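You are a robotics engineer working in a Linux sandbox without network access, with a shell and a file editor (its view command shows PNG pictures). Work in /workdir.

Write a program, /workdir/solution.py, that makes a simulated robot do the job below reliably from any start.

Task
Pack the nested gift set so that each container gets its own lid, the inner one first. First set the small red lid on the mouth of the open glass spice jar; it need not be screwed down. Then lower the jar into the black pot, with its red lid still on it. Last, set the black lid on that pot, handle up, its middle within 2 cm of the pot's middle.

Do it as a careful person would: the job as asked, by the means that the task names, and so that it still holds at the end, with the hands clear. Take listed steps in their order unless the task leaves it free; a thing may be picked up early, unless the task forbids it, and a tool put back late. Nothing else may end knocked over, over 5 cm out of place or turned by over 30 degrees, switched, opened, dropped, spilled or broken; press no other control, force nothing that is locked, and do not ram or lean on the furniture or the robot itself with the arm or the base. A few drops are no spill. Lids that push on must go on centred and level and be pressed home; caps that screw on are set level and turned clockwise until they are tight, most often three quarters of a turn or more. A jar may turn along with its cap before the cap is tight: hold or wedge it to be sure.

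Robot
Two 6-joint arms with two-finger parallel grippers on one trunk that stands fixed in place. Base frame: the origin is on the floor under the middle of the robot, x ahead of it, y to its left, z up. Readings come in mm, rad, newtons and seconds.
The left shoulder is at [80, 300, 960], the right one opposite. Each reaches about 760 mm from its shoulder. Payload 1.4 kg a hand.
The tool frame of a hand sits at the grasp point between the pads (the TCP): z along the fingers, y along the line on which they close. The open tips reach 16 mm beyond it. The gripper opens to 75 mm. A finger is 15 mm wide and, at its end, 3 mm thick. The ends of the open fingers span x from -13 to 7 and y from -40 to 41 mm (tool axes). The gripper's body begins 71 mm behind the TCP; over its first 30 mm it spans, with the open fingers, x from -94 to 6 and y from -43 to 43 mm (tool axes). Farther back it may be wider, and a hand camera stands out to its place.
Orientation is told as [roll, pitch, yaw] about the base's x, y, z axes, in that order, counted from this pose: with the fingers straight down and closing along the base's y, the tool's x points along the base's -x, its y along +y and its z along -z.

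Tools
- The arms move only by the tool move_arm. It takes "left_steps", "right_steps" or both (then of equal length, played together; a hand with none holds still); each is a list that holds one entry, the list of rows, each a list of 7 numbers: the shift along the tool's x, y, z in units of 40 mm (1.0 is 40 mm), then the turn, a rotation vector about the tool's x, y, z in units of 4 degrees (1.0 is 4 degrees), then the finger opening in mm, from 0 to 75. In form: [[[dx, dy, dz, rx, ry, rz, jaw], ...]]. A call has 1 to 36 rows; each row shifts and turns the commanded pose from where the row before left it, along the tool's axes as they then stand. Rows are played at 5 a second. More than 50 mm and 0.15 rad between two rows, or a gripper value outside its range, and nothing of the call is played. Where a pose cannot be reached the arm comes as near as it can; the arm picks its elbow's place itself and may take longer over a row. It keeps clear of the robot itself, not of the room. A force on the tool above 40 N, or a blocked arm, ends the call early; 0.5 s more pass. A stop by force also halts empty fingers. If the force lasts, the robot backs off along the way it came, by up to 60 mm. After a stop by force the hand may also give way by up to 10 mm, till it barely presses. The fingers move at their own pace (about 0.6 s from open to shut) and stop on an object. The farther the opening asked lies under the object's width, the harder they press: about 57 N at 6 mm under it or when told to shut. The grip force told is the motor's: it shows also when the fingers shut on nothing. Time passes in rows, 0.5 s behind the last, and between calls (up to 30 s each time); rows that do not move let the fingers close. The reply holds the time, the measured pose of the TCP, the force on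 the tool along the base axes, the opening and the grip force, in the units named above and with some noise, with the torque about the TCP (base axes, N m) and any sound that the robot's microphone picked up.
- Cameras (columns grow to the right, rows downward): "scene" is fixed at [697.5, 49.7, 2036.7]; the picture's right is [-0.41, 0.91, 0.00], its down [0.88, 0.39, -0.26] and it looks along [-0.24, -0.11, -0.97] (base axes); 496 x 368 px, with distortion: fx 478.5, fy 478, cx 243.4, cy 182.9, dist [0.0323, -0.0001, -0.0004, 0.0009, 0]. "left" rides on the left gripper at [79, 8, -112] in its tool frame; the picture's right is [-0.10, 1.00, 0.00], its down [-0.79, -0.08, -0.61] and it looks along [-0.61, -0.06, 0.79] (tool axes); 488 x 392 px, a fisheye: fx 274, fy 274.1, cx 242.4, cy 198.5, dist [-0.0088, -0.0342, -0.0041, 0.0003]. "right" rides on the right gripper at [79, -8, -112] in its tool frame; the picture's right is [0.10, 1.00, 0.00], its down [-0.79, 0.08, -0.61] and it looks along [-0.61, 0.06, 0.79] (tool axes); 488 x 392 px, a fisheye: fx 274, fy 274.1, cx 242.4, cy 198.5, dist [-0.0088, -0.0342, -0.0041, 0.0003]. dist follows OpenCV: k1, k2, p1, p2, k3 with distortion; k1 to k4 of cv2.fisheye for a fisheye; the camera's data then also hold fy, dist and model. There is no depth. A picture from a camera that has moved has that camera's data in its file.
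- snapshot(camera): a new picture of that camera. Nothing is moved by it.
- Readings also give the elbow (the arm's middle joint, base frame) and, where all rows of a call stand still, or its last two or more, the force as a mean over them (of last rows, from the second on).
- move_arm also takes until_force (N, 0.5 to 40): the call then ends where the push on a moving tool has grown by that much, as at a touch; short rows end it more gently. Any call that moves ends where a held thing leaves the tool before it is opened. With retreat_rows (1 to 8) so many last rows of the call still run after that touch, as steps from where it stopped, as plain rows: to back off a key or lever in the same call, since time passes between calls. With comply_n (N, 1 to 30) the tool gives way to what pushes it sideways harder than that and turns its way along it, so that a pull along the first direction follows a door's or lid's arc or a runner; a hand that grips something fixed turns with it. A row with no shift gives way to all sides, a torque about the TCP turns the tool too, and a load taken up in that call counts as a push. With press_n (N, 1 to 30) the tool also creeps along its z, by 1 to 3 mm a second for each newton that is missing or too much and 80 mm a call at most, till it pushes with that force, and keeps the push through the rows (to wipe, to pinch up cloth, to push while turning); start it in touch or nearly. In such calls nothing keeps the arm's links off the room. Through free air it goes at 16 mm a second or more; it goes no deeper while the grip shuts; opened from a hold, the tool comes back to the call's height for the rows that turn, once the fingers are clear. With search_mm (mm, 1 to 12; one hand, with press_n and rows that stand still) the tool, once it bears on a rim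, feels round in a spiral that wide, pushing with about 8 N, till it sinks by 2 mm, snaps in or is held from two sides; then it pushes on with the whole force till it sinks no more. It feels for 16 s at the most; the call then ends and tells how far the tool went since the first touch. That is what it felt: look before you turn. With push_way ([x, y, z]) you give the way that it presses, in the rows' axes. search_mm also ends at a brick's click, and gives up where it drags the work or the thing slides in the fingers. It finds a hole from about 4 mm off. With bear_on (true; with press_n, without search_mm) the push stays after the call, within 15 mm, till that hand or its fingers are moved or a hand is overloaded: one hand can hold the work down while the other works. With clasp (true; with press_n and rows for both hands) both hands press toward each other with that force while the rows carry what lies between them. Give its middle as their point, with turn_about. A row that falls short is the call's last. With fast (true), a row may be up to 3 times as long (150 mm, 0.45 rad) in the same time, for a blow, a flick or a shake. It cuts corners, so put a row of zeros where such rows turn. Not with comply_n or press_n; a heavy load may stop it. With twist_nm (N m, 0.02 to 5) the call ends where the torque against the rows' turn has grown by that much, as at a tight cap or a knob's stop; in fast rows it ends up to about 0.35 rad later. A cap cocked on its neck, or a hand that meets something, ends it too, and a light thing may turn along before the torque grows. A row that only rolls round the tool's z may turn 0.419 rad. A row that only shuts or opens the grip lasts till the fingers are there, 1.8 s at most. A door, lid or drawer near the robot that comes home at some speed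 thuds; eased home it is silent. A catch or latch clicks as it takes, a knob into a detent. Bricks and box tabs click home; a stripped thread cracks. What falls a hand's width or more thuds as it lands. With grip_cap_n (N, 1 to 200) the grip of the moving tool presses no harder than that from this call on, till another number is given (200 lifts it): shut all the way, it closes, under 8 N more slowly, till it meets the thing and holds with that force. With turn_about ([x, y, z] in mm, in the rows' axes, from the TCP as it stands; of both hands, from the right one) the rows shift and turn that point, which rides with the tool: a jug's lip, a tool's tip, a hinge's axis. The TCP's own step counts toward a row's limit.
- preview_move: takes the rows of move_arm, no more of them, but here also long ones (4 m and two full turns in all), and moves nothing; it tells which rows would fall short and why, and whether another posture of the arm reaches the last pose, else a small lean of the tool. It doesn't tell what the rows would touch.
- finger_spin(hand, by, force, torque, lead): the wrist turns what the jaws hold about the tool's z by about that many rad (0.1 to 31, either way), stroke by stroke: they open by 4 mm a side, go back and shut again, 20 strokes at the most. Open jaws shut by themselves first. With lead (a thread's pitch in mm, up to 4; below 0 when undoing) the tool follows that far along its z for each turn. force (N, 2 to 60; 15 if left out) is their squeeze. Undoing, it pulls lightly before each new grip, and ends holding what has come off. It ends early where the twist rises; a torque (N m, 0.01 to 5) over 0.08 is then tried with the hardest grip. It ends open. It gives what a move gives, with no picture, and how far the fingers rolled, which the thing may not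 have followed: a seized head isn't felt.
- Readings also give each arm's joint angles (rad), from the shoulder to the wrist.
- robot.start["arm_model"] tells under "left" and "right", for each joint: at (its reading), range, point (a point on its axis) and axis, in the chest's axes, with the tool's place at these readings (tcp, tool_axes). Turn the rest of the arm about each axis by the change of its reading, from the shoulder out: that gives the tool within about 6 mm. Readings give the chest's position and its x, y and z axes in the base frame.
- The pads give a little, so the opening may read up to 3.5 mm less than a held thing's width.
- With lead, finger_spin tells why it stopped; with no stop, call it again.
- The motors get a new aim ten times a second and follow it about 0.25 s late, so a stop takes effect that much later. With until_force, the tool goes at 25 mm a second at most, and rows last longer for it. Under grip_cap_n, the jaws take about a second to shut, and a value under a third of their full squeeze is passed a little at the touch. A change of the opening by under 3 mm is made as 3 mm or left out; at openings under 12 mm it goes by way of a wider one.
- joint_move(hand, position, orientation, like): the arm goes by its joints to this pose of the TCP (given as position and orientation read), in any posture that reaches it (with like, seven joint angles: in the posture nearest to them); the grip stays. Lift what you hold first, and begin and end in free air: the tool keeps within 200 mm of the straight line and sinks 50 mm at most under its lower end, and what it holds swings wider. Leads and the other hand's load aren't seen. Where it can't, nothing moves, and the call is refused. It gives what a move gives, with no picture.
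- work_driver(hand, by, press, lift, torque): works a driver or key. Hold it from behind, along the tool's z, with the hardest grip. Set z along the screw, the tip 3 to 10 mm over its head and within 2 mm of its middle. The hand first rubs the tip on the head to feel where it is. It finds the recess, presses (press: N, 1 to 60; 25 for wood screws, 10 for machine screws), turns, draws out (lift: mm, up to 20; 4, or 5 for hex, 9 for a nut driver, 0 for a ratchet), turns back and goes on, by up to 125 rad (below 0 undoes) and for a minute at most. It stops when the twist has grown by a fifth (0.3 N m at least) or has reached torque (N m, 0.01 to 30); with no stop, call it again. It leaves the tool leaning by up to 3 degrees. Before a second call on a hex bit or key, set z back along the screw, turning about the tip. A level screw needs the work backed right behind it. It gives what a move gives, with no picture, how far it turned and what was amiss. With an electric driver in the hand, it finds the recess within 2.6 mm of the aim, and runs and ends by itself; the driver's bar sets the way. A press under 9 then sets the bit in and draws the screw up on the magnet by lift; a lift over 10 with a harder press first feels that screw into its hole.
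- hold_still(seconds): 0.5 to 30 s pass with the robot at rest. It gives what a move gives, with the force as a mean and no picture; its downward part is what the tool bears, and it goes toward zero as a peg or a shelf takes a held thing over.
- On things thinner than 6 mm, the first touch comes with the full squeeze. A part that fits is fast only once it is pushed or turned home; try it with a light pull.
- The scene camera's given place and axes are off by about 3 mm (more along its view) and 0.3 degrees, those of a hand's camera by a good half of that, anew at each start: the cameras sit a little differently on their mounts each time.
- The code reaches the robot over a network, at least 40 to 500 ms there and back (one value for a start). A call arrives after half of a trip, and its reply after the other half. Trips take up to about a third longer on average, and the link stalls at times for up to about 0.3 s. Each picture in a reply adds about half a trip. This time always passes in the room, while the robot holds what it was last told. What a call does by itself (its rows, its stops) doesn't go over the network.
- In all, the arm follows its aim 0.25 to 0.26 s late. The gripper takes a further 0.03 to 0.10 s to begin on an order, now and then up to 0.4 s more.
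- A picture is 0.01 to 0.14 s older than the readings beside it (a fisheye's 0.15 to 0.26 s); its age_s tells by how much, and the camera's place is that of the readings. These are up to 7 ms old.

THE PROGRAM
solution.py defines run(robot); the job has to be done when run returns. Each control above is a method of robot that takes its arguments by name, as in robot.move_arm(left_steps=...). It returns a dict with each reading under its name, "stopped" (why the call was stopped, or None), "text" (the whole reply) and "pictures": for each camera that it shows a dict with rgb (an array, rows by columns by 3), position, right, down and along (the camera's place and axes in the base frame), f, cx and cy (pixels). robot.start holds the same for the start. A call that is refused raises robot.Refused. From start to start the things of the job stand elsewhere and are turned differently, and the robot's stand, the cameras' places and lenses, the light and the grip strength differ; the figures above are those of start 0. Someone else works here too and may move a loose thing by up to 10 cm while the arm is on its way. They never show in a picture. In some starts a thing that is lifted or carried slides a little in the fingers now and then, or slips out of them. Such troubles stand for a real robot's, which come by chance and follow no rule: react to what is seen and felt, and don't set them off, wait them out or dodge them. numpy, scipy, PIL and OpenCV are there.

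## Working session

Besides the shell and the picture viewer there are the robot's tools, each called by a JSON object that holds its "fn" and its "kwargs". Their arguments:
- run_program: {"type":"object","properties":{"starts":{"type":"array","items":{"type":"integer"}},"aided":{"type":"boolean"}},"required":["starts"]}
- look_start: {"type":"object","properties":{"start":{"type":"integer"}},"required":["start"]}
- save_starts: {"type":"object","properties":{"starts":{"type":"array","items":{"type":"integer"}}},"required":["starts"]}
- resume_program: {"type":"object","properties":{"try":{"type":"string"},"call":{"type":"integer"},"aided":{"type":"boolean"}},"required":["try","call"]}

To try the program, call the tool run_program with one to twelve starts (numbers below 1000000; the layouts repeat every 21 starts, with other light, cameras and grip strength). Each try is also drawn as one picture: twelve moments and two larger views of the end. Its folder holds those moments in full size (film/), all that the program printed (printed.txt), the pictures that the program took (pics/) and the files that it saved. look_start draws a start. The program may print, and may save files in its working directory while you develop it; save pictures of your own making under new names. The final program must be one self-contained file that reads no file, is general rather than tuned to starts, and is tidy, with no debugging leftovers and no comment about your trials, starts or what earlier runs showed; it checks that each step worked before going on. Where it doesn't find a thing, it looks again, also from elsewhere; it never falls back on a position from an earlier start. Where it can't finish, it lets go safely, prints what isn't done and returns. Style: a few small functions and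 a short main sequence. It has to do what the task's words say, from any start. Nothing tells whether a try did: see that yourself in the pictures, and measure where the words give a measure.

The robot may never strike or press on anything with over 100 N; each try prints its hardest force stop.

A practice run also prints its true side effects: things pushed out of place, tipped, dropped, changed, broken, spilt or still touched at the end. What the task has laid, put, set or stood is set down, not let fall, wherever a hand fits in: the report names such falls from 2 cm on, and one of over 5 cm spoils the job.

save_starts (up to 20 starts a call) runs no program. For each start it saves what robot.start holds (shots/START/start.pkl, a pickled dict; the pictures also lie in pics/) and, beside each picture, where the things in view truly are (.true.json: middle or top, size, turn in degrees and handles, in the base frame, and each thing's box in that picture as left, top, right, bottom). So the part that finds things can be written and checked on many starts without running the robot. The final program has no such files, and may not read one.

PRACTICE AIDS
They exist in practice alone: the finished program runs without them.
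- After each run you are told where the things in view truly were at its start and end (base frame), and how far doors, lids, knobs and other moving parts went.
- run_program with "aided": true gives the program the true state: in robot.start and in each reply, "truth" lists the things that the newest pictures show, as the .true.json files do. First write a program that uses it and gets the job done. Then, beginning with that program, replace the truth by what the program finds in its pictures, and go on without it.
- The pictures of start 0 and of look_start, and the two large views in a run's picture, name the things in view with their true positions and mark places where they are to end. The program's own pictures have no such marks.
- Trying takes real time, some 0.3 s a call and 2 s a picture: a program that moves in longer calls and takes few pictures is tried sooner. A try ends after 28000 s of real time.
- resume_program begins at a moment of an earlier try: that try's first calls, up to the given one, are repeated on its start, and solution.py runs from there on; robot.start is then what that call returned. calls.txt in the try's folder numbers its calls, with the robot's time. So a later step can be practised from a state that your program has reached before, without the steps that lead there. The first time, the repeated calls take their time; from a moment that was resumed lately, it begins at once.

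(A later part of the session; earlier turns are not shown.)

```bash
cd /workdir; cat dev/main.py
```

```text
"""Pack the gift set: the red lid on the spice jar, the jar in the pot, the black lid on the pot.

Lengths are in mm. A thing's place is the middle of its bottom. A hand's aim is the position of
its TCP, its tilt (fingers forward of straight down) and its heading, both in degrees.
"""
from collections import namedtuple

import cv2
import numpy as np
from scipy.ndimage import map_coordinates
from scipy.optimize import least_squares
from scipy.spatial.transform import Rotation as Rot

COUNTER = 914.0
CLEAR = COUNTER + 225                           # an empty hand travels at this height
LOW, HIGH = 16.0, 163.0                         # a thing is carried this high: just off the counter, or over the pot
LID_SEAT, LID_DEPTH = 88.0, 12.0                # the red lid's height on the jar, and how far it sinks over the neck
POT_FLOOR, POT_SEAT = 6.0, 132.0                # the jar's height in the pot, and the black lid's on it
UP = np.array([0.0, 0.0, 1.0])
CAMERA_CORNER = np.array([94.0, 0.0, -110.0])   # in the tool's frame
FINGERS_DOWN = np.diag([-1.0, 1.0, -1.0])
GRID = np.stack(np.meshgrid(np.arange(330, 820, 5.0), np.arange(-600, 600, 5.0), COUNTER), -1).reshape(-1, 3)

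# profile: (radius, height) rings; bands: the heights that have the thing's shade; span: its radius with handles;
# it is gripped at grip_height, grip_depth beyond the TCP, and is width wide there; tip: its turn from upright.
Thing = namedtuple("Thing", "name shade profile bands span height width grip_height grip_depth tip",
                   defaults=[(0, 0, 0)])
RED_LID = Thing("the red lid", "red", ((19.2, 0), (19.2, 16.5), (18.2, 17.5)), ((0, 18),), 20, 18, 38, 16, 5)
JAR = Thing("the jar", "red", ((19.1, 1.7), (21.2, 3.8), (21.0, 73)), ((1, 8), (54, 72)), 22, 106, 42, 70, 8)
POT = Thing("the pot", "dark", ((72, 0), (76, 4), (79.3, 138)), ((0, 138),), 112, 138, 4, 136, 8)
BLACK_LID = Thing("the black lid", "dark", ((79.7, 1.4), (82.1, 19.8), (77.2, 30), (40, 40)), ((0, 33),),
                  83, 70, 12, 62, 3)
# The place of the capped jar on its side is the middle of its lid.
FALLEN_JAR = Thing("the fallen jar", "red", ((21.2, -94), (21, -24), (19.2, 8)), ((-96, -89), (-43, -25), (-9, 9)),
                   97, 22, 38, 0, 6)
GOALS = ("the red lid on the jar", "the jar in the pot", "the black lid on the pot")

# offset: the thing's place in the tool's frame; tilt: the hand's, with the thing upright;
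# origin, heading: where and how it was picked up; height: how high it is carried.
Hold = namedtuple("Hold", "thing offset tilt origin heading height")


class Trouble(Exception):
    """A step can't go on from here."""


def turn(vector):
    return cv2.Rodrigues(np.asarray(vector, float))[0]


def turn_between(start, end):
    return cv2.Rodrigues(end @ start.T)[0].ravel()


def ahead(heading):
    return np.array([np.cos(np.radians(heading)), np.sin(np.radians(heading)), 0])


def tool_axes(tilt, heading):
    return turn(UP * np.radians(heading)) @ turn([0, -np.radians(tilt), 0]) @ FINGERS_DOWN


def tilt_against(axes, tool):
    """The tilt of a tool with these axes, counted from the axis of a thing with those."""
    up = axes[:, 2] @ tool
    return np.degrees(np.arctan2(-up[0], -up[2]))


def apart(a, b):
    return np.linalg.norm((a - b)[..., :2], axis=-1)


def blur(image, sigma):
    return cv2.GaussianBlur(image, (0, 0), sigma)


def sample(image, px):
    return map_coordinates(image, [px[..., 1], px[..., 0]], order=1, mode="nearest")


# ---------------------------------------------------------------- seeing

class View:
    """A picture, its camera, and maps of what is red, dark and bare counter in it."""

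    def __init__(self, picture):
        rgb = picture["rgb"].astype(np.float32)
        self.p = np.array(picture["position"], float)
        self.R = Rot.from_matrix(np.array([picture[k] for k in ("right", "down", "along")]).T).as_matrix()
        self.f = np.array([picture["f"], picture.get("fy", picture["f"])])
        self.c = np.array([picture["cx"], picture["cy"]])
        self.k = np.array(picture.get("dist", np.zeros(5)), float)
        self.fisheye = picture.get("model") == "fisheye"
        self.size = np.array(rgb.shape[1::-1])
        grey, smooth = rgb.mean(2), blur(rgb, 2.5) + 4
        speckled = blur(np.abs(blur(grey, 0.8) - blur(grey, 2.5)), 4) / smooth.mean(2) > 0.035
        warm = np.log(smooth[..., 0] / smooth[..., 2])
        likely = speckled & (warm < 0.7) & (smooth.mean(2) > 70)
        stone = np.median(smooth[likely] if likely.any() else smooth.reshape(-1, 3), axis=0)
        self.red = (rgb / stone) @ np.float32([1.17, -2.0, 0.8])
        self.light = (rgb / stone).mean(2)
        self.dark = np.clip(0.7 - self.light, 0, 0.55)
        tinted = (np.abs(warm - np.log(stone[0] / stone[2])) > 0.3) | (blur(self.red, 1.5) > 0.2)
        other = tinted | (blur(self.light, 2.5) < 0.5)
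        other = cv2.morphologyEx(other.astype(np.uint8), cv2.MORPH_OPEN, np.ones((5, 5), np.uint8))
        self.bare = 1 - cv2.dilate(other, np.ones((7, 7), np.uint8)).astype(np.float32)

    def bend(self, a):
        return a * np.polyval([*self.k[::-1], 1], a * a)

    def project(self, points, pose=None):
        p, R = pose or (self.p, self.R)
        q = (points - p) @ R
        if self.fisheye:
            r = np.hypot(q[..., 0], q[..., 1]) + 1e-9
            a = np.arctan2(r, q[..., 2])
            uv = q[..., :2] * (np.where(a < 1.35, self.bend(a), a) / r)[..., None]
        else:
            uv = q[..., :2] / np.maximum(q[..., 2:], 1.0)
            r2 = np.minimum((uv**2).sum(-1, keepdims=True), 2.0)
            k1, k2, p1, p2, k3 = self.k
            uv = uv * (1 + r2 * (k1 + r2 * (k2 + r2 * k3)) + 2 * (uv @ [p2, p1])[..., None]) + r2 * [p2, p1]
        return uv * self.f + self.c

    def shows(self, px):
        inside = ((px > 1) & (px < self.size - 2)).all(-1)
        return inside & (np.linalg.norm(px - self.c, axis=-1) < 0.92 * self.f[0]) if self.fisheye else inside

    def rays(self, px):
        """The directions in which a fisheye's pixels look."""
        uv = (px - self.c) / self.f
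        r = np.linalg.norm(uv, axis=-1, keepdims=True) + 1e-9
        angles = np.linspace(0, 1.35, 200)
        a = np.interp(r, self.bend(angles), angles)
        return np.concatenate([uv * np.sin(a) / r, np.cos(a)], -1) @ self.R.T


def speckle(light, bare, fine):
    g = np.log(np.maximum(light, 0) + 0.15)
    g = (blur(g, fine) - blur(g * bare, 4) / (blur(bare, 4) + 1e-3)) * bare
    return g / (np.sqrt(blur(g * g, 12)) + 0.02)


def counter_matches(view, scene, reach):
    """Spots of the counter's pattern, as the scene camera places them, and their pixels in a hand's view."""
    w, h = view.size // 2
    px = np.stack(np.meshgrid(np.arange(w), np.arange(h)), -1) * 2 + 0.5
    rays = view.rays(px)
    ground = view.p + rays * (COUNTER - view.p[2]) / np.minimum(rays[..., 2:], -1e-3)
    uv = scene.project(ground)
    known = (sample(scene.bare, uv) * scene.shows(uv) * (rays[..., 2] < -0.2)).astype(np.float32)
    expected = speckle(sample(scene.light, uv), known, 0.7)
    seen = np.pad(speckle(sample(view.light, px), sample(view.bare, px), 1.0), reach)
    found = []
    for y in range(9, h - 9, 7):
        for x in range(14, w - 14, 10):
            patch = np.s_[y - 9:y + 10, x - 14:x + 15]
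            if known[patch].mean() < 0.75:
                continue
            window = seen[y - 9:y + 10 + 2 * reach, x - 14:x + 15 + 2 * reach]
            score = cv2.matchTemplate(window, expected[patch], cv2.TM_CCOEFF_NORMED)
            _, best, _, (i, j) = cv2.minMaxLoc(score)
            if best > 0.5 and 0 < min(i, j) and max(i, j) < 2 * reach:
                sides = np.array([[score[j, i - 1], score[j - 1, i]], [score[j, i + 1], score[j + 1, i]]])
                peak = [i, j] + 0.5 * (sides[0] - sides[1]) / (sides.sum(0) - 2 * best - 1e-6)
                found.append([*ground[y, x], *(px[y, x] + 2 * (peak - reach))])
    return np.reshape(found, (-1, 5))


def consensus(error, slope, spread, tolerance):
    """The largest set of matches that one plausible change of the parameters explains."""
    rng = np.random.default_rng(0)
    best = np.zeros(len(error), bool)
    for _ in range(300):
        three = rng.choice(len(error), 3, replace=False)
        A = slope[three].reshape(6, -1)
        change = spread @ A.T @ np.linalg.solve(A @ spread @ A.T + np.eye(6), -error[three].ravel())
        agree = np.linalg.norm(error + slope @ change, axis=1) < tolerance
        if agree.sum() > best.sum():
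            best = agree
    return best


def likeness(view, thing, spots):
    """For each spot, how well the thing's shade fills the outline that it would have there, and ends at it."""
    image = np.clip(view.red / 0.45 if thing.shade == "red" else (blur(view.dark, 1) - 0.1) / 0.25, 0, 1)
    axis, sight = turn(thing.tip)[:, 2], view.p - spots
    side = np.cross(axis, sight) * (sight @ axis + 1e-9)[:, None]
    side /= np.linalg.norm(side, axis=1, keepdims=True)
    frame = np.stack([np.cross(side, axis), side, np.broadcast_to(axis, side.shape)], 1)
    a, radius = np.radians([-90, -65, -35, 0, 35, 65, 90]), max(thing.profile)[0]
    scores = []
    for low, high in thing.bands:
        gap = 4 + radius / 20
        lift, seen = min(gap, (high - low) / 2.5), []
        for r, lo, hi in ((radius - gap, low + lift, high - lift), (radius + gap, low - lift, high + lift)):
            ring = np.r_[np.c_[r * np.cos(a), r * np.sin(a), lo + 0 * a],
                         np.c_[-r * np.cos(a), r * np.sin(a), hi + 0 * a],
                         [[0, r, (lo + hi) / 2], [0, -r, (lo + hi) / 2]]]
            px = view.project(spots[:, None] + ring @ frame)
            seen.append(sample(image, px))
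        scores.append((seen[0] * (1 - seen[1]) * view.shows(px)).mean(1))
    return np.prod(scores, 0) ** (1 / len(scores))


def outline(view, thing, place, axes, n=130):
    """Points of a thing, in its own frame, that lie on its outline in a view, and the outline's normals there."""
    body = np.array([r * ahead(a) + h * UP for r, h in thing.profile for a in range(0, 360, 9)])
    q = place + body @ axes.T - view.p
    middle = q.mean(0) / np.linalg.norm(q.mean(0))
    side = np.cross(middle, view.R[:, 1] + 0.01)
    flat = q @ np.array([side, np.cross(middle, side)]).T / np.maximum(q @ middle, 1)[:, None]
    hull = cv2.convexHull(flat.astype(np.float32), returnPoints=False)[:, 0]
    hull = np.r_[hull, hull[0]]
    along = np.r_[0, np.cumsum(np.linalg.norm(np.diff(flat[hull], axis=0), axis=1))]
    points = np.stack([np.interp(np.arange(n) * along[-1] / n, along, body[hull, k]) for k in range(3)], 1)
    px = view.project(place + points @ axes.T)
    normals = (np.roll(px, -1, 0) - np.roll(px, 1, 0)) @ [[0, -1], [1, 0]]
    normals *= np.sign(((px - px.mean(0)) * normals).sum()) / (np.linalg.norm(normals, axis=1, keepdims=True) + 1e-9)
    keep = view.shows(px) & np.any([(low <= points[:, 2]) & (points[:, 2] <= high) for low, high in thing.bands], 0)
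    return points[keep], normals[keep]


def edges(view, thing, place, axes, reach):
    """Outline points, their normals, the pixels within reach where the thing's shade falls off, and whether it does."""
    points, normals = outline(view, thing, place, axes)
    if not len(points):
        return points, normals, normals, np.zeros(0, bool)
    px, steps = view.project(place + points @ axes.T), np.arange(-reach, reach + 0.01, 0.25)
    image, rays = getattr(view, thing.shade), px[:, None] + normals[:, None] * steps[:, None]
    fall = sample(image, rays - 1.5 * normals[:, None]) - sample(image, rays + 1.5 * normals[:, None])
    peak = np.maximum(fall - 0.7 * fall.max(1, keepdims=True), 0) + 1e-9
    return points, normals, px + normals * (peak @ steps / peak.sum(1))[:, None], fall.max(1) > 0.1


def fit(views, thing, place, axes, rise=0.3, lean=0.002, reaches=(12, 6, 4, 2.5, 2.5)):
    """Fit a thing's outline to the views; rise (mm) and lean (rad) tell how unsure its height and its axis are.

    Returns its place, its axes and the share of the outline that lies on an edge in the best view."""
    def pose(x):
        return place + x[:3], turn([x[3], x[4], 0]) @ axes

    def miss(x):
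        at, R = pose(x)
        return np.concatenate([((view.project(at + points @ R.T) - edge) * normals).sum(1)
                               for view, (points, normals, edge, _) in zip(views, found)])

    x, spread = np.zeros(5), np.array([10, 10, rise, lean, lean])
    for reach in reaches:
        found = [edges(view, thing, *pose(x), reach) for view in views]
        good = np.concatenate([one[3] for one in found])
        if good.sum() < 8:
            return place, axes, 0.0
        scale = reach / 5
        x = least_squares(lambda x: np.r_[scale * np.arctan(miss(x)[good] / scale), x / spread], x, x_scale=spread).x
    on_edge = np.split(good & (np.abs(miss(x)) < 1.2), np.cumsum([len(one[0]) for one in found])[:-1])
    return *pose(x), max(one.sum() / max(len(one), 20) for one in on_edge)


def handle_heading(views, place):
    """The direction of the black lid's handle, an arch whose two sides show as edges."""
    s, headings = np.linspace(-26, 26, 14), np.arange(0, 180, 3)
    arch = np.array([[np.c_[s, side * y + 0 * s, 69 - s * s / 48] for y in (8, 13)] for side in (-1, 1)])
    points = np.array([place + arch @ turn(UP * np.radians(heading)).T for heading in headings])
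    light = np.array([sample(np.log(blur(view.light, 0.7) + 0.05), view.project(points)) for view in views])
    return headings[np.abs(light[:, :, :, 0] - light[:, :, :, 1]).mean((0, 2, 3)).argmax()]


# ---------------------------------------------------------------- moving

class Hand:
    """One arm. Its poses are true ones: the readings plus a bias that each look at the counter refines.

    The bias is six joint offsets, a shift of the base and a shift of the tool. BIAS is how unsure it is at first,
    DRIFT how much it may change between looks, and SAG how far the joints give under the black lid."""

    JOINTS = [0, 1, 3, 4, 5, 6]
    BIAS = np.array([0.015, 0.015, 0.02, 0.04, 0.04, 0.07, 5, 5, 5, 2, 2, 2])
    DRIFT = np.array([0.001, 0.001, 0.002, 0.004, 0.004, 0.004, 1, 1, 1, 0, 0, 0])
    SAG = np.array([0, 0.5, 0.5, 4, 4, 4]) * 1e-4

    def __init__(self, robot, side):
        self.robot, self.side = robot, side
        model, chest = robot.start["arm_model"][side], np.array(robot.start["chest position"])
        self.home, self.limits, self.axes = (np.array(model[key])[self.JOINTS] for key in ("at", "range", "axis"))
        self.pivots = chest + np.array(model["point"])[self.JOINTS]
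        self.limits[2, 0] = 0.42  # the elbow stays bent
        self.tool = chest + model["tcp"], Rot.from_matrix(np.array(model["tool_axes"]).T).as_matrix()
        self.bias, self.spread = np.zeros(12), np.diag(self.BIAS**2)
        self.jaw, self.hold, self.load = 75.0, None, 0.0
        self.take(robot.start)
        self.rebase()
< truncated lines 293-532 >
...le(np.pi / 2 * ahead(a))) for a in range(0, 360, 6)]
            jar = max(ways, key=lambda way: sum(likeness(view, way, spots) for view in views).max())
            return jar if self.find(views, jar, spots, 0.7) else None

    def confirm(self, views, thing):
        """Refine a thing's place; it must be about where it was last seen."""
        place, _, share = fit(views, thing, self.places[thing], turn(thing.tip))
        if share < (0.3 if thing.shade == "red" else 0.45) or apart(place, self.places[thing]) > 12:
            raise Trouble(f"{thing.name} isn't where it was")
        self.places[thing] = place
        return place

    def room(self, p, heading, *moved):
        """The gap between a hand that reaches low to p and the tall things other than the moved ones."""
        trail = p - np.outer(np.linspace(0, 200, 11), ahead(heading))
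        return min([apart(trail, self.places[thing]).min() - thing.span - 40
                    for thing in (POT, JAR) if thing in self.places and thing not in moved], default=np.inf)


# ---------------------------------------------------------------- handling

def choose_aim(cell, hand, thing, tilt, along=None, widest=45):
    """A tilt, from the given one on, and a heading to grip a thing at: clear of the others, and along its length.

    The heading is at most widest off the arm's own; the closing fingers turn a handle the rest of the way into line."""
    place, options = cell.places[thing], []
    for offset in range(-widest, widest + 1, 5):
        heading = hand.bearing(place) + cell.sway() + offset
        needed = hand.least_tilt(place + UP * (thing.grip_height + 30), tilt, heading)
        skew = abs(offset) if along is None else abs((heading - along + 90) % 180 - 90) + 0.2 * abs(offset)
        crowding = max(0, 15 - cell.room(place, heading, thing)) * (place[2] < COUNTER + 40)
        camera = place[2] + thing.grip_height + (tool_axes(needed, heading) @ CAMERA_CORNER)[2]
        options.append((skew + 2 * crowding + (needed - tilt) + 10 * max(0, COUNTER + 15 - camera), needed, heading))
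    return min(options)[1:]


def grasp(cell, hand, thing, tilt, heading, lower=0.0):
    """Grip a thing (this much lower than usual), looking again on the way to it."""
    def aim(height):
        return cell.places[thing] + UP * height - thing.grip_depth * tool_axes(tilt, heading)[:, 2], tilt, heading

    over = thing.height + 22
    height = max(COUNTER + 160, aim(over + 25)[0][2])
    hand.travel(np.r_[(cell.places[thing] - 90 * ahead(heading))[:2], height], 35, heading)
    cell.confirm(cell.look_at(thing, hand), thing)
    hand.move(aim(over + 15)[0] - 40 * ahead(heading), tilt, heading, 20.0)
    hand.settle(*aim(over))
    cell.confirm(cell.look_at(thing, hand), thing)
    if hand.sink(*aim(thing.grip_height - lower)) > 6:
        raise Trouble(f"the fingers don't get round {thing.name}")
    hand.grip(0.0)
    if not thing.width - 4 < hand.width < thing.width + 14:
        raise Trouble(f"the fingers missed {thing.name}")


def pick(cell, hand, thing, tilt, heading, lower=0.0):
    """Grip a thing and lift it just off what it stands on."""
    grasp(cell, hand, thing, tilt, heading, lower)
    place = cell.confirm(cell.look_at(thing, hand), thing)
    p, R = hand.pose()
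    hand.hold = Hold(thing, (place - p) @ R, tilt_against(np.eye(3), R), place, heading, 0.0)
    hand.bear(float(thing is BLACK_LID))
    lift(hand, place[2] - COUNTER + LOW)
    check_hold(hand, cell.look_at(thing, hand))


def measure_hold(hand, views):
    """See how the held thing lies in the fingers now; False if it isn't seen there."""
    thing, (place, axes) = hand.hold.thing, hand.held_pose()
    spots = place - np.outer(np.arange(0, 0.45 * thing.height + 4, 2), UP)
    place = spots[sum(likeness(view, thing, spots) for view in views).argmax()]
    place, axes, share = fit(views, thing, place, axes, rise=5, lean=0.05)
    if share > 0.3:
        p, R = hand.pose()
        hand.hold = hand.hold._replace(offset=(place - p) @ R, tilt=tilt_against(axes, R))
    return share > 0.3


def check_hold(hand, views):
    if not measure_hold(hand, views) or hand.width < hand.hold.thing.width - 2.5:
        raise Trouble(f"{hand.hold.thing.name} has slipped")


def lift(hand, height, heading=None):
    """Raise the held thing, where it is, to this height over the counter, turning to the heading if one is given."""
    hand.hold = hand.hold._replace(height=height)
    place = np.r_[hand.held_pose()[0][:2], COUNTER + height]
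    hand.settle(*hand.holding_at(place, hand.aim[4] if heading is None else heading), step=10.0)


def carry(hand, place, heading):
    """Take the held thing over a place, at the height that it was lifted to."""
    hand.settle(*hand.holding_at(np.r_[place[:2], COUNTER + hand.hold.height], heading))


def set_down(hand, place, heading):
    """Lower the held thing onto a place; returns how far above that it is borne (about -8 if nothing bears it)."""
    return hand.sink(*hand.holding_at(place - 9 * UP, heading), near=24.0) - 9


def let_go(cell, hand):
    """After trouble, put down what a hand still holds (where it came from, if it is up high) and open the hand."""
    if hand.hold and hand.width > 5:
        thing, _, _, origin, heading, height = hand.hold
        measure_hold(hand, cell.look(hand.side))
        if height > origin[2] - COUNTER + LOW:
            lift(hand, height)
            carry(hand, origin, hand.bearing(origin))
            hand.settle(*hand.holding_at(origin + 2 * LOW * UP, heading))
            set_down(hand, origin, heading)
        elif hand.width > thing.width - 2.5:
            set_down(hand, np.r_[hand.held_pose()[0][:2], origin[2]], hand.aim[4])
    if hand.jaw == 0:
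        hand.release()


# ---------------------------------------------------------------- the job

def free_spot(cell, jar, heading):
    """A spot to take the jar to from this place, near enough for the right hand to reach over it at a small tilt."""
    hand = cell.right

    def cost(spot):
        way = zip(np.linspace(jar, spot, 15), np.linspace(heading, hand.bearing(spot), 15))
        crowding = max(0, min(30, cell.room(jar, heading, JAR)) - min(cell.room(*aim, JAR) for aim in way))
        crowding += max(0, 30 - cell.room(spot, hand.bearing(spot), JAR))
        crowding += 0 if cell.reached else max(0, 110 - apart(spot, cell.places[RED_LID]))
        around = cell.scene.project(spot + 50 * np.array([ahead(a) for a in range(0, 360, 20)]))
        bare = (sample(cell.scene.bare, around) * cell.scene.shows(around)).mean()
        return apart(spot, jar) + 10 * crowding - 300 * bare

    return min((np.r_[hand.pivots[0][:2], COUNTER] + 490 * ahead(a) for a in range(-30, 31, 3)), key=cost)


def fetch_jar(cell):
    """Stand the jar on a free spot within easy reach."""
    hand = cell.right
    tilt, heading = choose_aim(cell, hand, JAR, 35)
    spot = free_spot(cell, cell.places[JAR], heading)
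    pick(cell, hand, JAR, tilt, heading, lower=22 * (tilt < 63))
    carry(hand, spot, hand.bearing(spot))
    if set_down(hand, spot, hand.bearing(spot)) > 10:
        raise Trouble("the jar doesn't get down onto the counter")
    hand.release()


def raise_jar(cell, jar):
    """Take the fallen jar by its lid to a free spot and stand it up there.

    It pivots halfway up in a light pinch, with its bottom on the counter; the wrist turns it the rest of the way."""
    hand, axis = cell.right, turn(jar.tip)[:, 2]
    tilt, heading = choose_aim(cell, hand, jar, 30, np.degrees(np.arctan2(axis[1], axis[0])), widest=85)
    spot = free_spot(cell, cell.places[jar], heading)
    halfway, upright = (32, 76) if axis @ ahead(heading) > 0 else (76, 32)
    grasp(cell, hand, jar, tilt, heading)
    hand.settle(hand.aim[:3] + LOW * UP, tilt, heading, 5.0)
    heading = hand.bearing(spot)
    hand.settle(np.r_[spot[:2], hand.aim[2]], tilt, heading)
    hand.grip(0.0, 2.0)
    hand.settle(spot + 88 * UP, halfway, heading, 5.0)
    hand.grip(0.0)
    hand.settle(spot + 122 * UP, upright, heading)
    hand.sink(spot + 88 * UP, upright, heading, near=24.0)
    hand.release()


def lower_lid(cell, offset, heading):
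    """Lower the held red lid to this offset from the jar, looking at both on the way; returns how high it is borne."""
    hand = cell.right
    hand.settle(*hand.holding_at(cell.places[JAR] + offset + 48 * UP, heading))
    hand.sink(*hand.holding_at(cell.places[JAR] + offset + 24 * UP, heading))
    views = cell.look("right")
    check_hold(hand, views)
    return set_down(hand, cell.confirm(views, JAR) + offset, heading)


def cap_jar(cell):
    """Feel for the jar's rim with the red lid, then try spots around the middle till the lid sinks over the neck."""
    hand, heading = cell.right, cell.right.bearing(cell.places[JAR])
    forth, aside = ahead(heading), ahead(heading + 90)
    tilt = hand.least_tilt(cell.places[JAR] + UP * (LID_SEAT + 45), 33, heading)
    pick(cell, hand, RED_LID, *choose_aim(cell, hand, RED_LID, tilt))
    lift(hand, HIGH - 10)
    carry(hand, cell.places[JAR] - 80 * forth, heading)
    views = cell.look("right")
    check_hold(hand, views)
    cell.confirm(views, JAR)
    error = lower_lid(cell, LID_SEAT * UP - 6 * forth, heading) - LID_DEPTH
    if abs(error) > 9:
        raise Trouble("the jar's rim isn't where it was seen")
    # A jar that is seen too low lies along the camera's line of sight, so it is seen too far as well.
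    seat = LID_SEAT * UP + error * (UP - 0.6 * forth)
    for x, y in ((0, 0), (-1, 0), (1, 0), (0, 0.8), (0, -0.8), (-2, 0), (2, 0), (0, 0)):
        if abs(lower_lid(cell, seat + x * forth + y * aside, heading)) < LID_DEPTH / 2:
            return hand.release()
    raise Trouble("the red lid doesn't go on the jar")


def slide_pot(cell, goal):
    """Pinch the pot's rim at its left side and slide the pot over the counter to this place."""
    hand, pot = cell.right, cell.places[POT]
    heading = hand.bearing(pot)
    pinch = max(POT.profile)[0] * ahead(heading + 90) + UP * POT.grip_height
    tilt = max(hand.least_tilt(place + pinch + 25 * UP, 45, heading) for place in (pot, goal))
    pinch -= POT.grip_depth * tool_axes(tilt, heading)[:, 2]
    hand.jaw = 35.0
    hand.travel(pot + pinch + 60 * UP - 60 * ahead(heading), tilt, heading)
    hand.settle(pot + pinch + 25 * UP, tilt, heading)
    pot = cell.confirm(cell.look_at(POT, hand), POT)
    if hand.sink(pot + pinch, tilt, heading) > 6:
        raise Trouble("the fingers don't get round the pot's rim")
    hand.grip(0.0)
    if hand.width < POT.width - 1:
        raise Trouble("the fingers missed the pot's rim")
    hand.move(hand.aim[:3] + goal - pot, tilt, heading, 3.0)
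    hand.release()


def draw_pot(cell):
    """Bring the pot near enough for the hand to reach down into it."""
    hand, pot = cell.right, cell.places[POT]
    if cell.pot_home is None:
        cell.pot_home = pot
    slide_pot(cell, pot - (hand.distance(pot) - 568) * ahead(hand.bearing(pot)))


def return_pot(cell):
    """Push the pot back to just short of where it stood."""
    pot = cell.places[POT]
    slide_pot(cell, cell.pot_home + 15 * (pot - cell.pot_home) / apart(pot, cell.pot_home))


def pack_jar(cell):
    """Stand the jar in the pot, beyond its middle, so that the rim stays clear of the fingers and of the camera."""
    hand, heading = cell.right, cell.right.bearing(cell.places[POT])
    inside = 18 * ahead(heading) + UP * POT_FLOOR
    tilt = hand.least_tilt(cell.places[POT] + inside + UP * (JAR.grip_height + 6) - 6 * ahead(heading), 33, heading)
    pick(cell, hand, JAR, *choose_aim(cell, hand, JAR, tilt))
    lift(hand, HIGH)
    carry(hand, cell.places[POT] - 25 * ahead(heading), heading)
    *others, own = cell.look_at(POT, hand)
    check_hold(hand, [own])
    floor = cell.confirm(others, POT) + inside
    if hand.sink(*hand.holding_at(floor + 25 * UP, heading), step=4.0) > 10 or set_down(hand, floor, heading) > 14:
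        raise Trouble("the jar doesn't get down into the pot")
    hand.release(14.0)


def cover_pot(cell):
    """Take the black lid by its handle and set it on the pot."""
    hand, heading = cell.left, cell.left.bearing(cell.places[POT])
    tilt = hand.least_tilt(cell.places[POT] + UP * (POT_SEAT + BLACK_LID.grip_height + 25), 35, heading)
    along = handle_heading(cell.views, cell.places[BLACK_LID])
    pick(cell, hand, BLACK_LID, *choose_aim(cell, hand, BLACK_LID, tilt, along))
    lift(hand, HIGH + 10, hand.bearing(hand.hold.origin))
    pot = cell.places[POT]
    carry(hand, pot, heading)
    views = cell.look_at(BLACK_LID, hand)
    check_hold(hand, views)
    cell.confirm(views, POT)
    carry(hand, pot, heading)
    if set_down(hand, pot + UP * POT_SEAT, heading) > 15:
        raise Trouble("the black lid doesn't get down onto the pot")
    hand.release()


def next_step(cell):
    """Survey the counter; returns the step that is due, or None when the job is done."""
    views = cell.views = cell.look("scene", "left", "right")
    cell.scene, cell.places = views[0], {}
    pot = cell.seek(views, POT, GRID, 1.0)
    outside = GRID[apart(GRID, pot) > 90]
    if cell.reached >= 2 and not cell.find(views, BLACK_LID, GRID[apart(GRID, pot) > 140], 1.2):
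        cover = cell.seek(views, BLACK_LID, GRID[apart(GRID, pot) < 60] + UP * POT_SEAT, 0.5, rise=10, lean=0.15)
        return None if apart(cover, pot) < 12 and abs(cover[2] - COUNTER - POT_SEAT) < 8 else cover_pot
    if cell.reached and (fallen := cell.find_fallen(views, outside + FALLEN_JAR.height * UP)):
        return lambda cell: raise_jar(cell, fallen)
    lid = cell.seek(views, RED_LID, np.r_[outside, GRID + UP * (LID_SEAT + 2)], 0.6, rise=5)
    above_seat = lid[2] - COUNTER - LID_SEAT
    if apart(lid, pot) < 75:
        if abs(above_seat - POT_FLOOR) > 9:
            raise Trouble("the jar doesn't stand in the pot with its lid on")
        cell.reached = 2
        cell.seek(views, BLACK_LID, GRID[apart(GRID, pot) > 140], 1.2)
        return return_pot if cell.pot_home is not None and apart(pot, cell.pot_home) > 36 else cover_pot
    jar = cell.seek(views[1:], JAR, outside[(apart(outside, lid) < 30) == (above_seat > -40)], 0.25)
    cell.reached = int(abs(above_seat) < 5)
    if above_seat < 5 and cell.right.distance(jar) > (560 if cell.reached else 525):
        return fetch_jar
    if not cell.reached:
        return cap_jar
    return draw_pot if cell.right.distance(pot) > 595 else pack_jar


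def run(robot):
    cell = Cell(robot)
    for steps_left in range(19, -1, -1):
        try:
            cell.stand_back()
            step = next_step(cell)
            if step is None:
                return
            if not steps_left or cell.retries > 7:
                break
            step(cell)
            cell.retries = 0
        except (Trouble, robot.Refused) as trouble:
            print(f"Trouble: {trouble}.")
            cell.retries += 1
    print("Not done:", ", ".join(GOALS[cell.reached:]))
```

```bash
cd /workdir; sed -n 290,535p dev/main.py
```

```text
        self.jaw, self.hold, self.load = 75.0, None, 0.0
        self.take(robot.start)
        self.rebase()
        camera = View(robot.start["pictures"][side])
        self.mount = (camera.p - self.read[0]) @ self.read[1], self.read[1].T @ camera.R

    def take(self, reply):
        self.read = (np.array(reply[self.side + "_position"]),
                     Rot.from_euler("xyz", reply[self.side + "_orientation"]).as_matrix() @ FINGERS_DOWN)
        self.joints = np.array(reply[self.side + "_joint angles"])[self.JOINTS]
        self.width = reply[self.side + "_gripper_width"]

    def rebase(self):
        """Go on from where the tool has got to."""
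        p, R = self.pose()
        self.command, self.lag, self.aimed_axes = self.read, np.zeros(6), R
        self.aim = np.r_[p, tilt_against(np.eye(3), R), np.degrees(np.arctan2(-R[0, 1], R[1, 1]))]

    def forward(self, joints):
        """The tool's position and axes at these joint angles, and their slope."""
        shift, R, pivots, axes = np.zeros(3), np.eye(3), [], []
        for angle, pivot, axis in zip(joints - self.home, self.pivots, self.axes):
            pivots.append(R @ pivot + shift)
            axes.append(R @ axis)
            R = R @ turn(axis * angle)
            shift = pivots[-1] - R @ pivot
        p = R @ self.tool[0] + shift
        return p, R @ self.tool[1], np.hstack([np.cross(axes, p - pivots), 200 * np.array(axes)]).T

    def inverse(self, p, R):
        """The joint readings at which the tool truly has this pose, or None."""
        goal = p - self.bias[6:9] - R @ self.bias[9:]
        joints = np.array([np.radians(self.bearing(p)), 0.7, 0.9, 0.8, np.pi / 2, 0.0])
        low, high = self.limits.T + [[0.02], [-0.02]]
        low[2] += 0.18
        for _ in range(15):
            at, axes, slope = self.forward(joints + self.bias[:6])
            miss = np.r_[goal - at, 200 * turn_between(axes, R)]
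            if np.linalg.norm(miss) < 0.1:
                return joints
            step = np.linalg.solve(slope.T @ slope + 20 * np.eye(6), slope.T @ miss)
            joints = np.clip(joints + np.clip(step, -0.4, 0.4), low, high)
        return None

    def least_tilt(self, p, tilt, heading):
        """The least tilt, from this one on, at which the arm reaches p; 90 if there is none."""
        if self.inverse(p, tool_axes(tilt, heading)) is not None:
            return tilt
        high = 90.0
        while high - tilt > 0.7:
            middle = (tilt + high) / 2
            tilt, high = (middle, high) if self.inverse(p, tool_axes(middle, heading)) is None else (tilt, middle)
        return high

    def bearing(self, p):
        return np.degrees(np.arctan2(p[1] - self.pivots[0][1], p[0] - self.pivots[0][0]))

    def distance(self, p):
        return apart(p, self.pivots[0])

    def pose(self, bias=None):
        bias = self.bias if bias is None else bias
        p0, R0, _ = self.forward(self.joints)
        p1, R1, _ = self.forward(self.joints + bias[:6])
        R = R1 @ R0.T @ self.read[1]
        return self.read[0] + p1 - p0 + bias[6:9] + R @ bias[9:], R

    def camera(self, bias=None):
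        p, R = self.pose(bias)
        return p + R @ self.mount[0], R @ self.mount[1]

    def register(self, view, scene):
        """Correct the bias by matching the counter's pattern in a view of this hand's, and place the view by it."""
        def error(bias):
            return view.project(found[:, :3], self.camera(bias)) - found[:, 3:]

        bias = before = self.bias
        self.spread = self.spread + np.diag(self.DRIFT**2)
        weight = np.linalg.cholesky(np.linalg.inv(self.spread)).T
        for reach, tolerance in ((26, 4.0), (6, 2.0), (3, 1.3)):
            view.p, view.R = self.camera(bias)
            found, solved = counter_matches(view, scene, reach), None
            if len(found) < 12:
                continue
            slope = np.stack([(error(bias + d) - error(bias)) / d.sum() for d in np.diag(self.BIAS / 100)], -1)
            agree = consensus(error(bias), slope, self.spread, tolerance)
            if agree.sum() < max(12, 0.3 * len(found)):
                continue
            found = found[agree]
            solved = least_squares(lambda x: np.r_[error(x).ravel(), weight @ (x - before)], bias, x_scale=self.BIAS)
            bias = solved.x
        if solved:
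            self.bias, self.spread = bias, np.linalg.inv(solved.jac.T @ solved.jac)
        view.p, view.R = self.camera()

    def play(self, poses, step, **options):
        """Command these poses, in the readings' terms, by rows of at most step mm."""
        rows, (p0, R0) = [], self.command
        for p1, R1 in poses:
            spin = R0.T @ turn_between(R0, R1)
            n = int(max(np.linalg.norm(p1 - p0) / step, np.linalg.norm(spin) / min(0.12, step / 200))) + 1
            for i in range(n):
                shift = (p1 - p0) @ R0 @ turn(spin * i / n)
                rows.append([*(shift / n / 40).tolist(), *(np.degrees(spin) / n / 4).tolist(), float(self.jaw)])
            p0, R0 = p1, R1
        self.command = p0, R0
        for first in range(0, len(rows), 36):
            try:
                reply = self.robot.move_arm(**{self.side + "_steps": [rows[first:first + 36]]}, **options)
                self.take(reply)
                stop = reply["stopped"] or ("out of reach" if "out of reach" in reply["text"] else None)
            except self.robot.Refused as refusal:
                stop = str(refusal)
            if stop:
                self.rebase()
                raise Trouble(f"the {self.side} arm stopped short ({stop})")

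    def move(self, p, tilt, heading, step=30.0):
        """Go straight to this aim, tilting more wherever the arm would not reach otherwise."""
        goal, poses = np.r_[p, tilt, heading], []
        for *at, tilt, heading in np.linspace(self.aim, goal, int(np.linalg.norm(goal - self.aim) / 29) + 2)[1:]:
            axes = tool_axes(self.least_tilt(np.array(at), tilt, heading), heading)
            joints = self.inverse(np.array(at), axes)
            if joints is None:
                raise Trouble(f"the {self.side} arm doesn't reach that far")
            joints = joints + self.lag + self.load * self.SAG * self.forward(joints)[2][2]
            poses.append(self.forward(np.clip(joints, *self.limits.T))[:2])
        self.aim, self.aimed_axes = goal, axes
        self.play(poses, step)

    def travel(self, p, tilt, heading):
        """Take the empty hand to this aim by a way that is above everything on the counter."""
        self.lag = np.zeros(6)
        if np.linalg.norm(p - self.aim[:3]) > 1:
            self.move(np.r_[self.aim[:2], max(self.aim[2], CLEAR)], *self.aim[3:])
            self.move(np.r_[p[:2], max(p[2], CLEAR)], tilt, heading)
            self.move(p, tilt, heading)

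    def correct(self, gain):
        """Add a share of what friction and sag leave between the tool and its aim to the commands to come."""
        at, axes = self.pose()
        miss = np.r_[(self.aim[:3] - at) * gain, 200 * 0.3 * turn_between(axes, self.aimed_axes)]
        self.lag = np.clip(self.lag + np.linalg.solve(self.forward(self.joints)[2], miss), -0.12, 0.12)

    def settle(self, p, tilt, heading, step=12.0):
        self.move(p, tilt, heading, step)
        for _ in range(5):
            if np.linalg.norm(p - self.pose()[0]) < 3:
                break
            self.correct(0.6)
            self.move(p, tilt, heading, step)

    def sink(self, p, tilt, heading, step=2.0, near=6.0):
        """Go down to this aim in short, corrected steps, or till something bears the tool; returns the height left.

        The joints stick and slip, so a halt counts as a touch soon only when it comes this near to the aim."""
        start, goal, left = self.aim, np.r_[p, tilt, heading], [self.pose()[0][2] - p[2]]
        while left[-1] > step / 2 and step * len(left) < left[0] + 35:
            patience = round((14 if left[-1] < near else 28) / step)
            if len(left) > max(patience, 9) and left[-1 - patience] - left[-1] < 1.5:
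                break
            x, y, _, tilt, heading = start + (goal - start) * min(1, step * len(left) / left[0])
            self.correct([0.6, 0.6, 0])
            self.move([x, y, start[2] - step * len(left)], tilt, heading)
            left.append(self.pose()[0][2] - p[2])
        return left[-1]

    def bear(self, load):
        """Take up the sag that the black lid's weight brings (1), or give it back (0)."""
        if load != self.load:
            self.load = load
            self.move(self.aim[:3], *self.aim[3:], step=4.0)

    def grip(self, jaw, force=200.0):
        self.jaw = jaw
        self.play([self.command], 30.0, grip_cap_n=force)

    def holding_at(self, place, heading):
        """The aim at which the held thing is upright at this place."""
        return place - tool_axes(self.hold.tilt, heading) @ self.hold.offset, self.hold.tilt, heading

    def held_pose(self):
        p, R = self.pose()
        return p + R @ self.hold.offset, R @ tool_axes(self.hold.tilt, self.aim[4]).T

    def release(self, gap=24.0):
        """Open by this much and back out along the fingers."""
        self.bear(0.0)
        self.hold = None
        self.grip(min(75.0, self.width + gap))
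        self.move(self.aim[:3] - 45 * tool_axes(*self.aim[3:])[:, 2], *self.aim[3:], step=8.0)


class Cell:
    """The two hands, the cameras, where the things were last seen and how many of the goals were reached then."""

    def __init__(self, robot):
        self.robot, self.scene = robot, View(robot.start["pictures"]["scene"])
        self.left, self.right = Hand(robot, "left"), Hand(robot, "right")
        self.places, self.views, self.retries, self.reached, self.pot_home = {}, [], 0, 0, None

    def sway(self):
        """How far to turn the lookouts and the ways of approach from the usual ones when trouble comes again."""
        return (0.0, 0.0, 10.0, -7.0)[self.retries % 4]

    def look(self, *cameras):
        views = [View(self.robot.snapshot(camera=name)["pictures"][name]) for name in cameras]
        for name, view in zip(cameras, views):
            if name != "scene":
                getattr(self, name).register(view, self.scene)
        return views

    def look_at(self, thing, hand):
        """Views of a thing that this hand is at: its own camera's for a small one, all three for a big one."""
        return self.look(hand.side) if thing.span < 50 else self.look("scene", "left", "right")

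    def stand_back(self):
        """Put back whatever is still held and take both hands to their lookouts."""
        for hand, side in ((self.right, -1), (self.left, 1)):
            let_go(self, hand)
            hand.jaw = 75.0
            hand.travel(np.array([300, side * (300 + 10 * self.sway()), COUNTER + 256]), 38, -side * (8 + self.sway()))

    def find(self, views, thing, spots, needed, **unsure):
        """Look for a thing at these spots; True if it is at one of them."""
        scores = sum(likeness(view, thing, spots) for view in views)
        place, _, share = fit(views, thing, spots[scores.argmax()], turn(thing.tip), reaches=(4, 3, 2.5, 2.5), **unsure)
        found = scores.max() > needed and share > 0.3
        if found:
            self.places[thing] = place
        return found

    def seek(self, views, thing, spots, needed, **unsure):
        """The place of a thing that has to be at one of these spots."""
        if not self.find(views, thing, spots, needed, **unsure):
            raise Trouble(f"{thing.name} isn't to be seen")
        return self.places[thing]

    def find_fallen(self, views, spots):
        """Look for the capped jar lying on its side; returns it as a thing that is tipped its way, or None."""
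        spots = spots[sum(sample(view.red, view.project(spots)) > 0.3 for view in views) > 1]
        if len(spots):
            ways = [FALLEN_JAR._replace(tip=tuple(np.pi / 2 * ahead(a))) for a in range(0, 360, 6)]
            jar = max(ways, key=lambda way: sum(likeness(view, way, spots) for view in views).max())
            return jar if self.find(views, jar, spots, 0.7) else None
```

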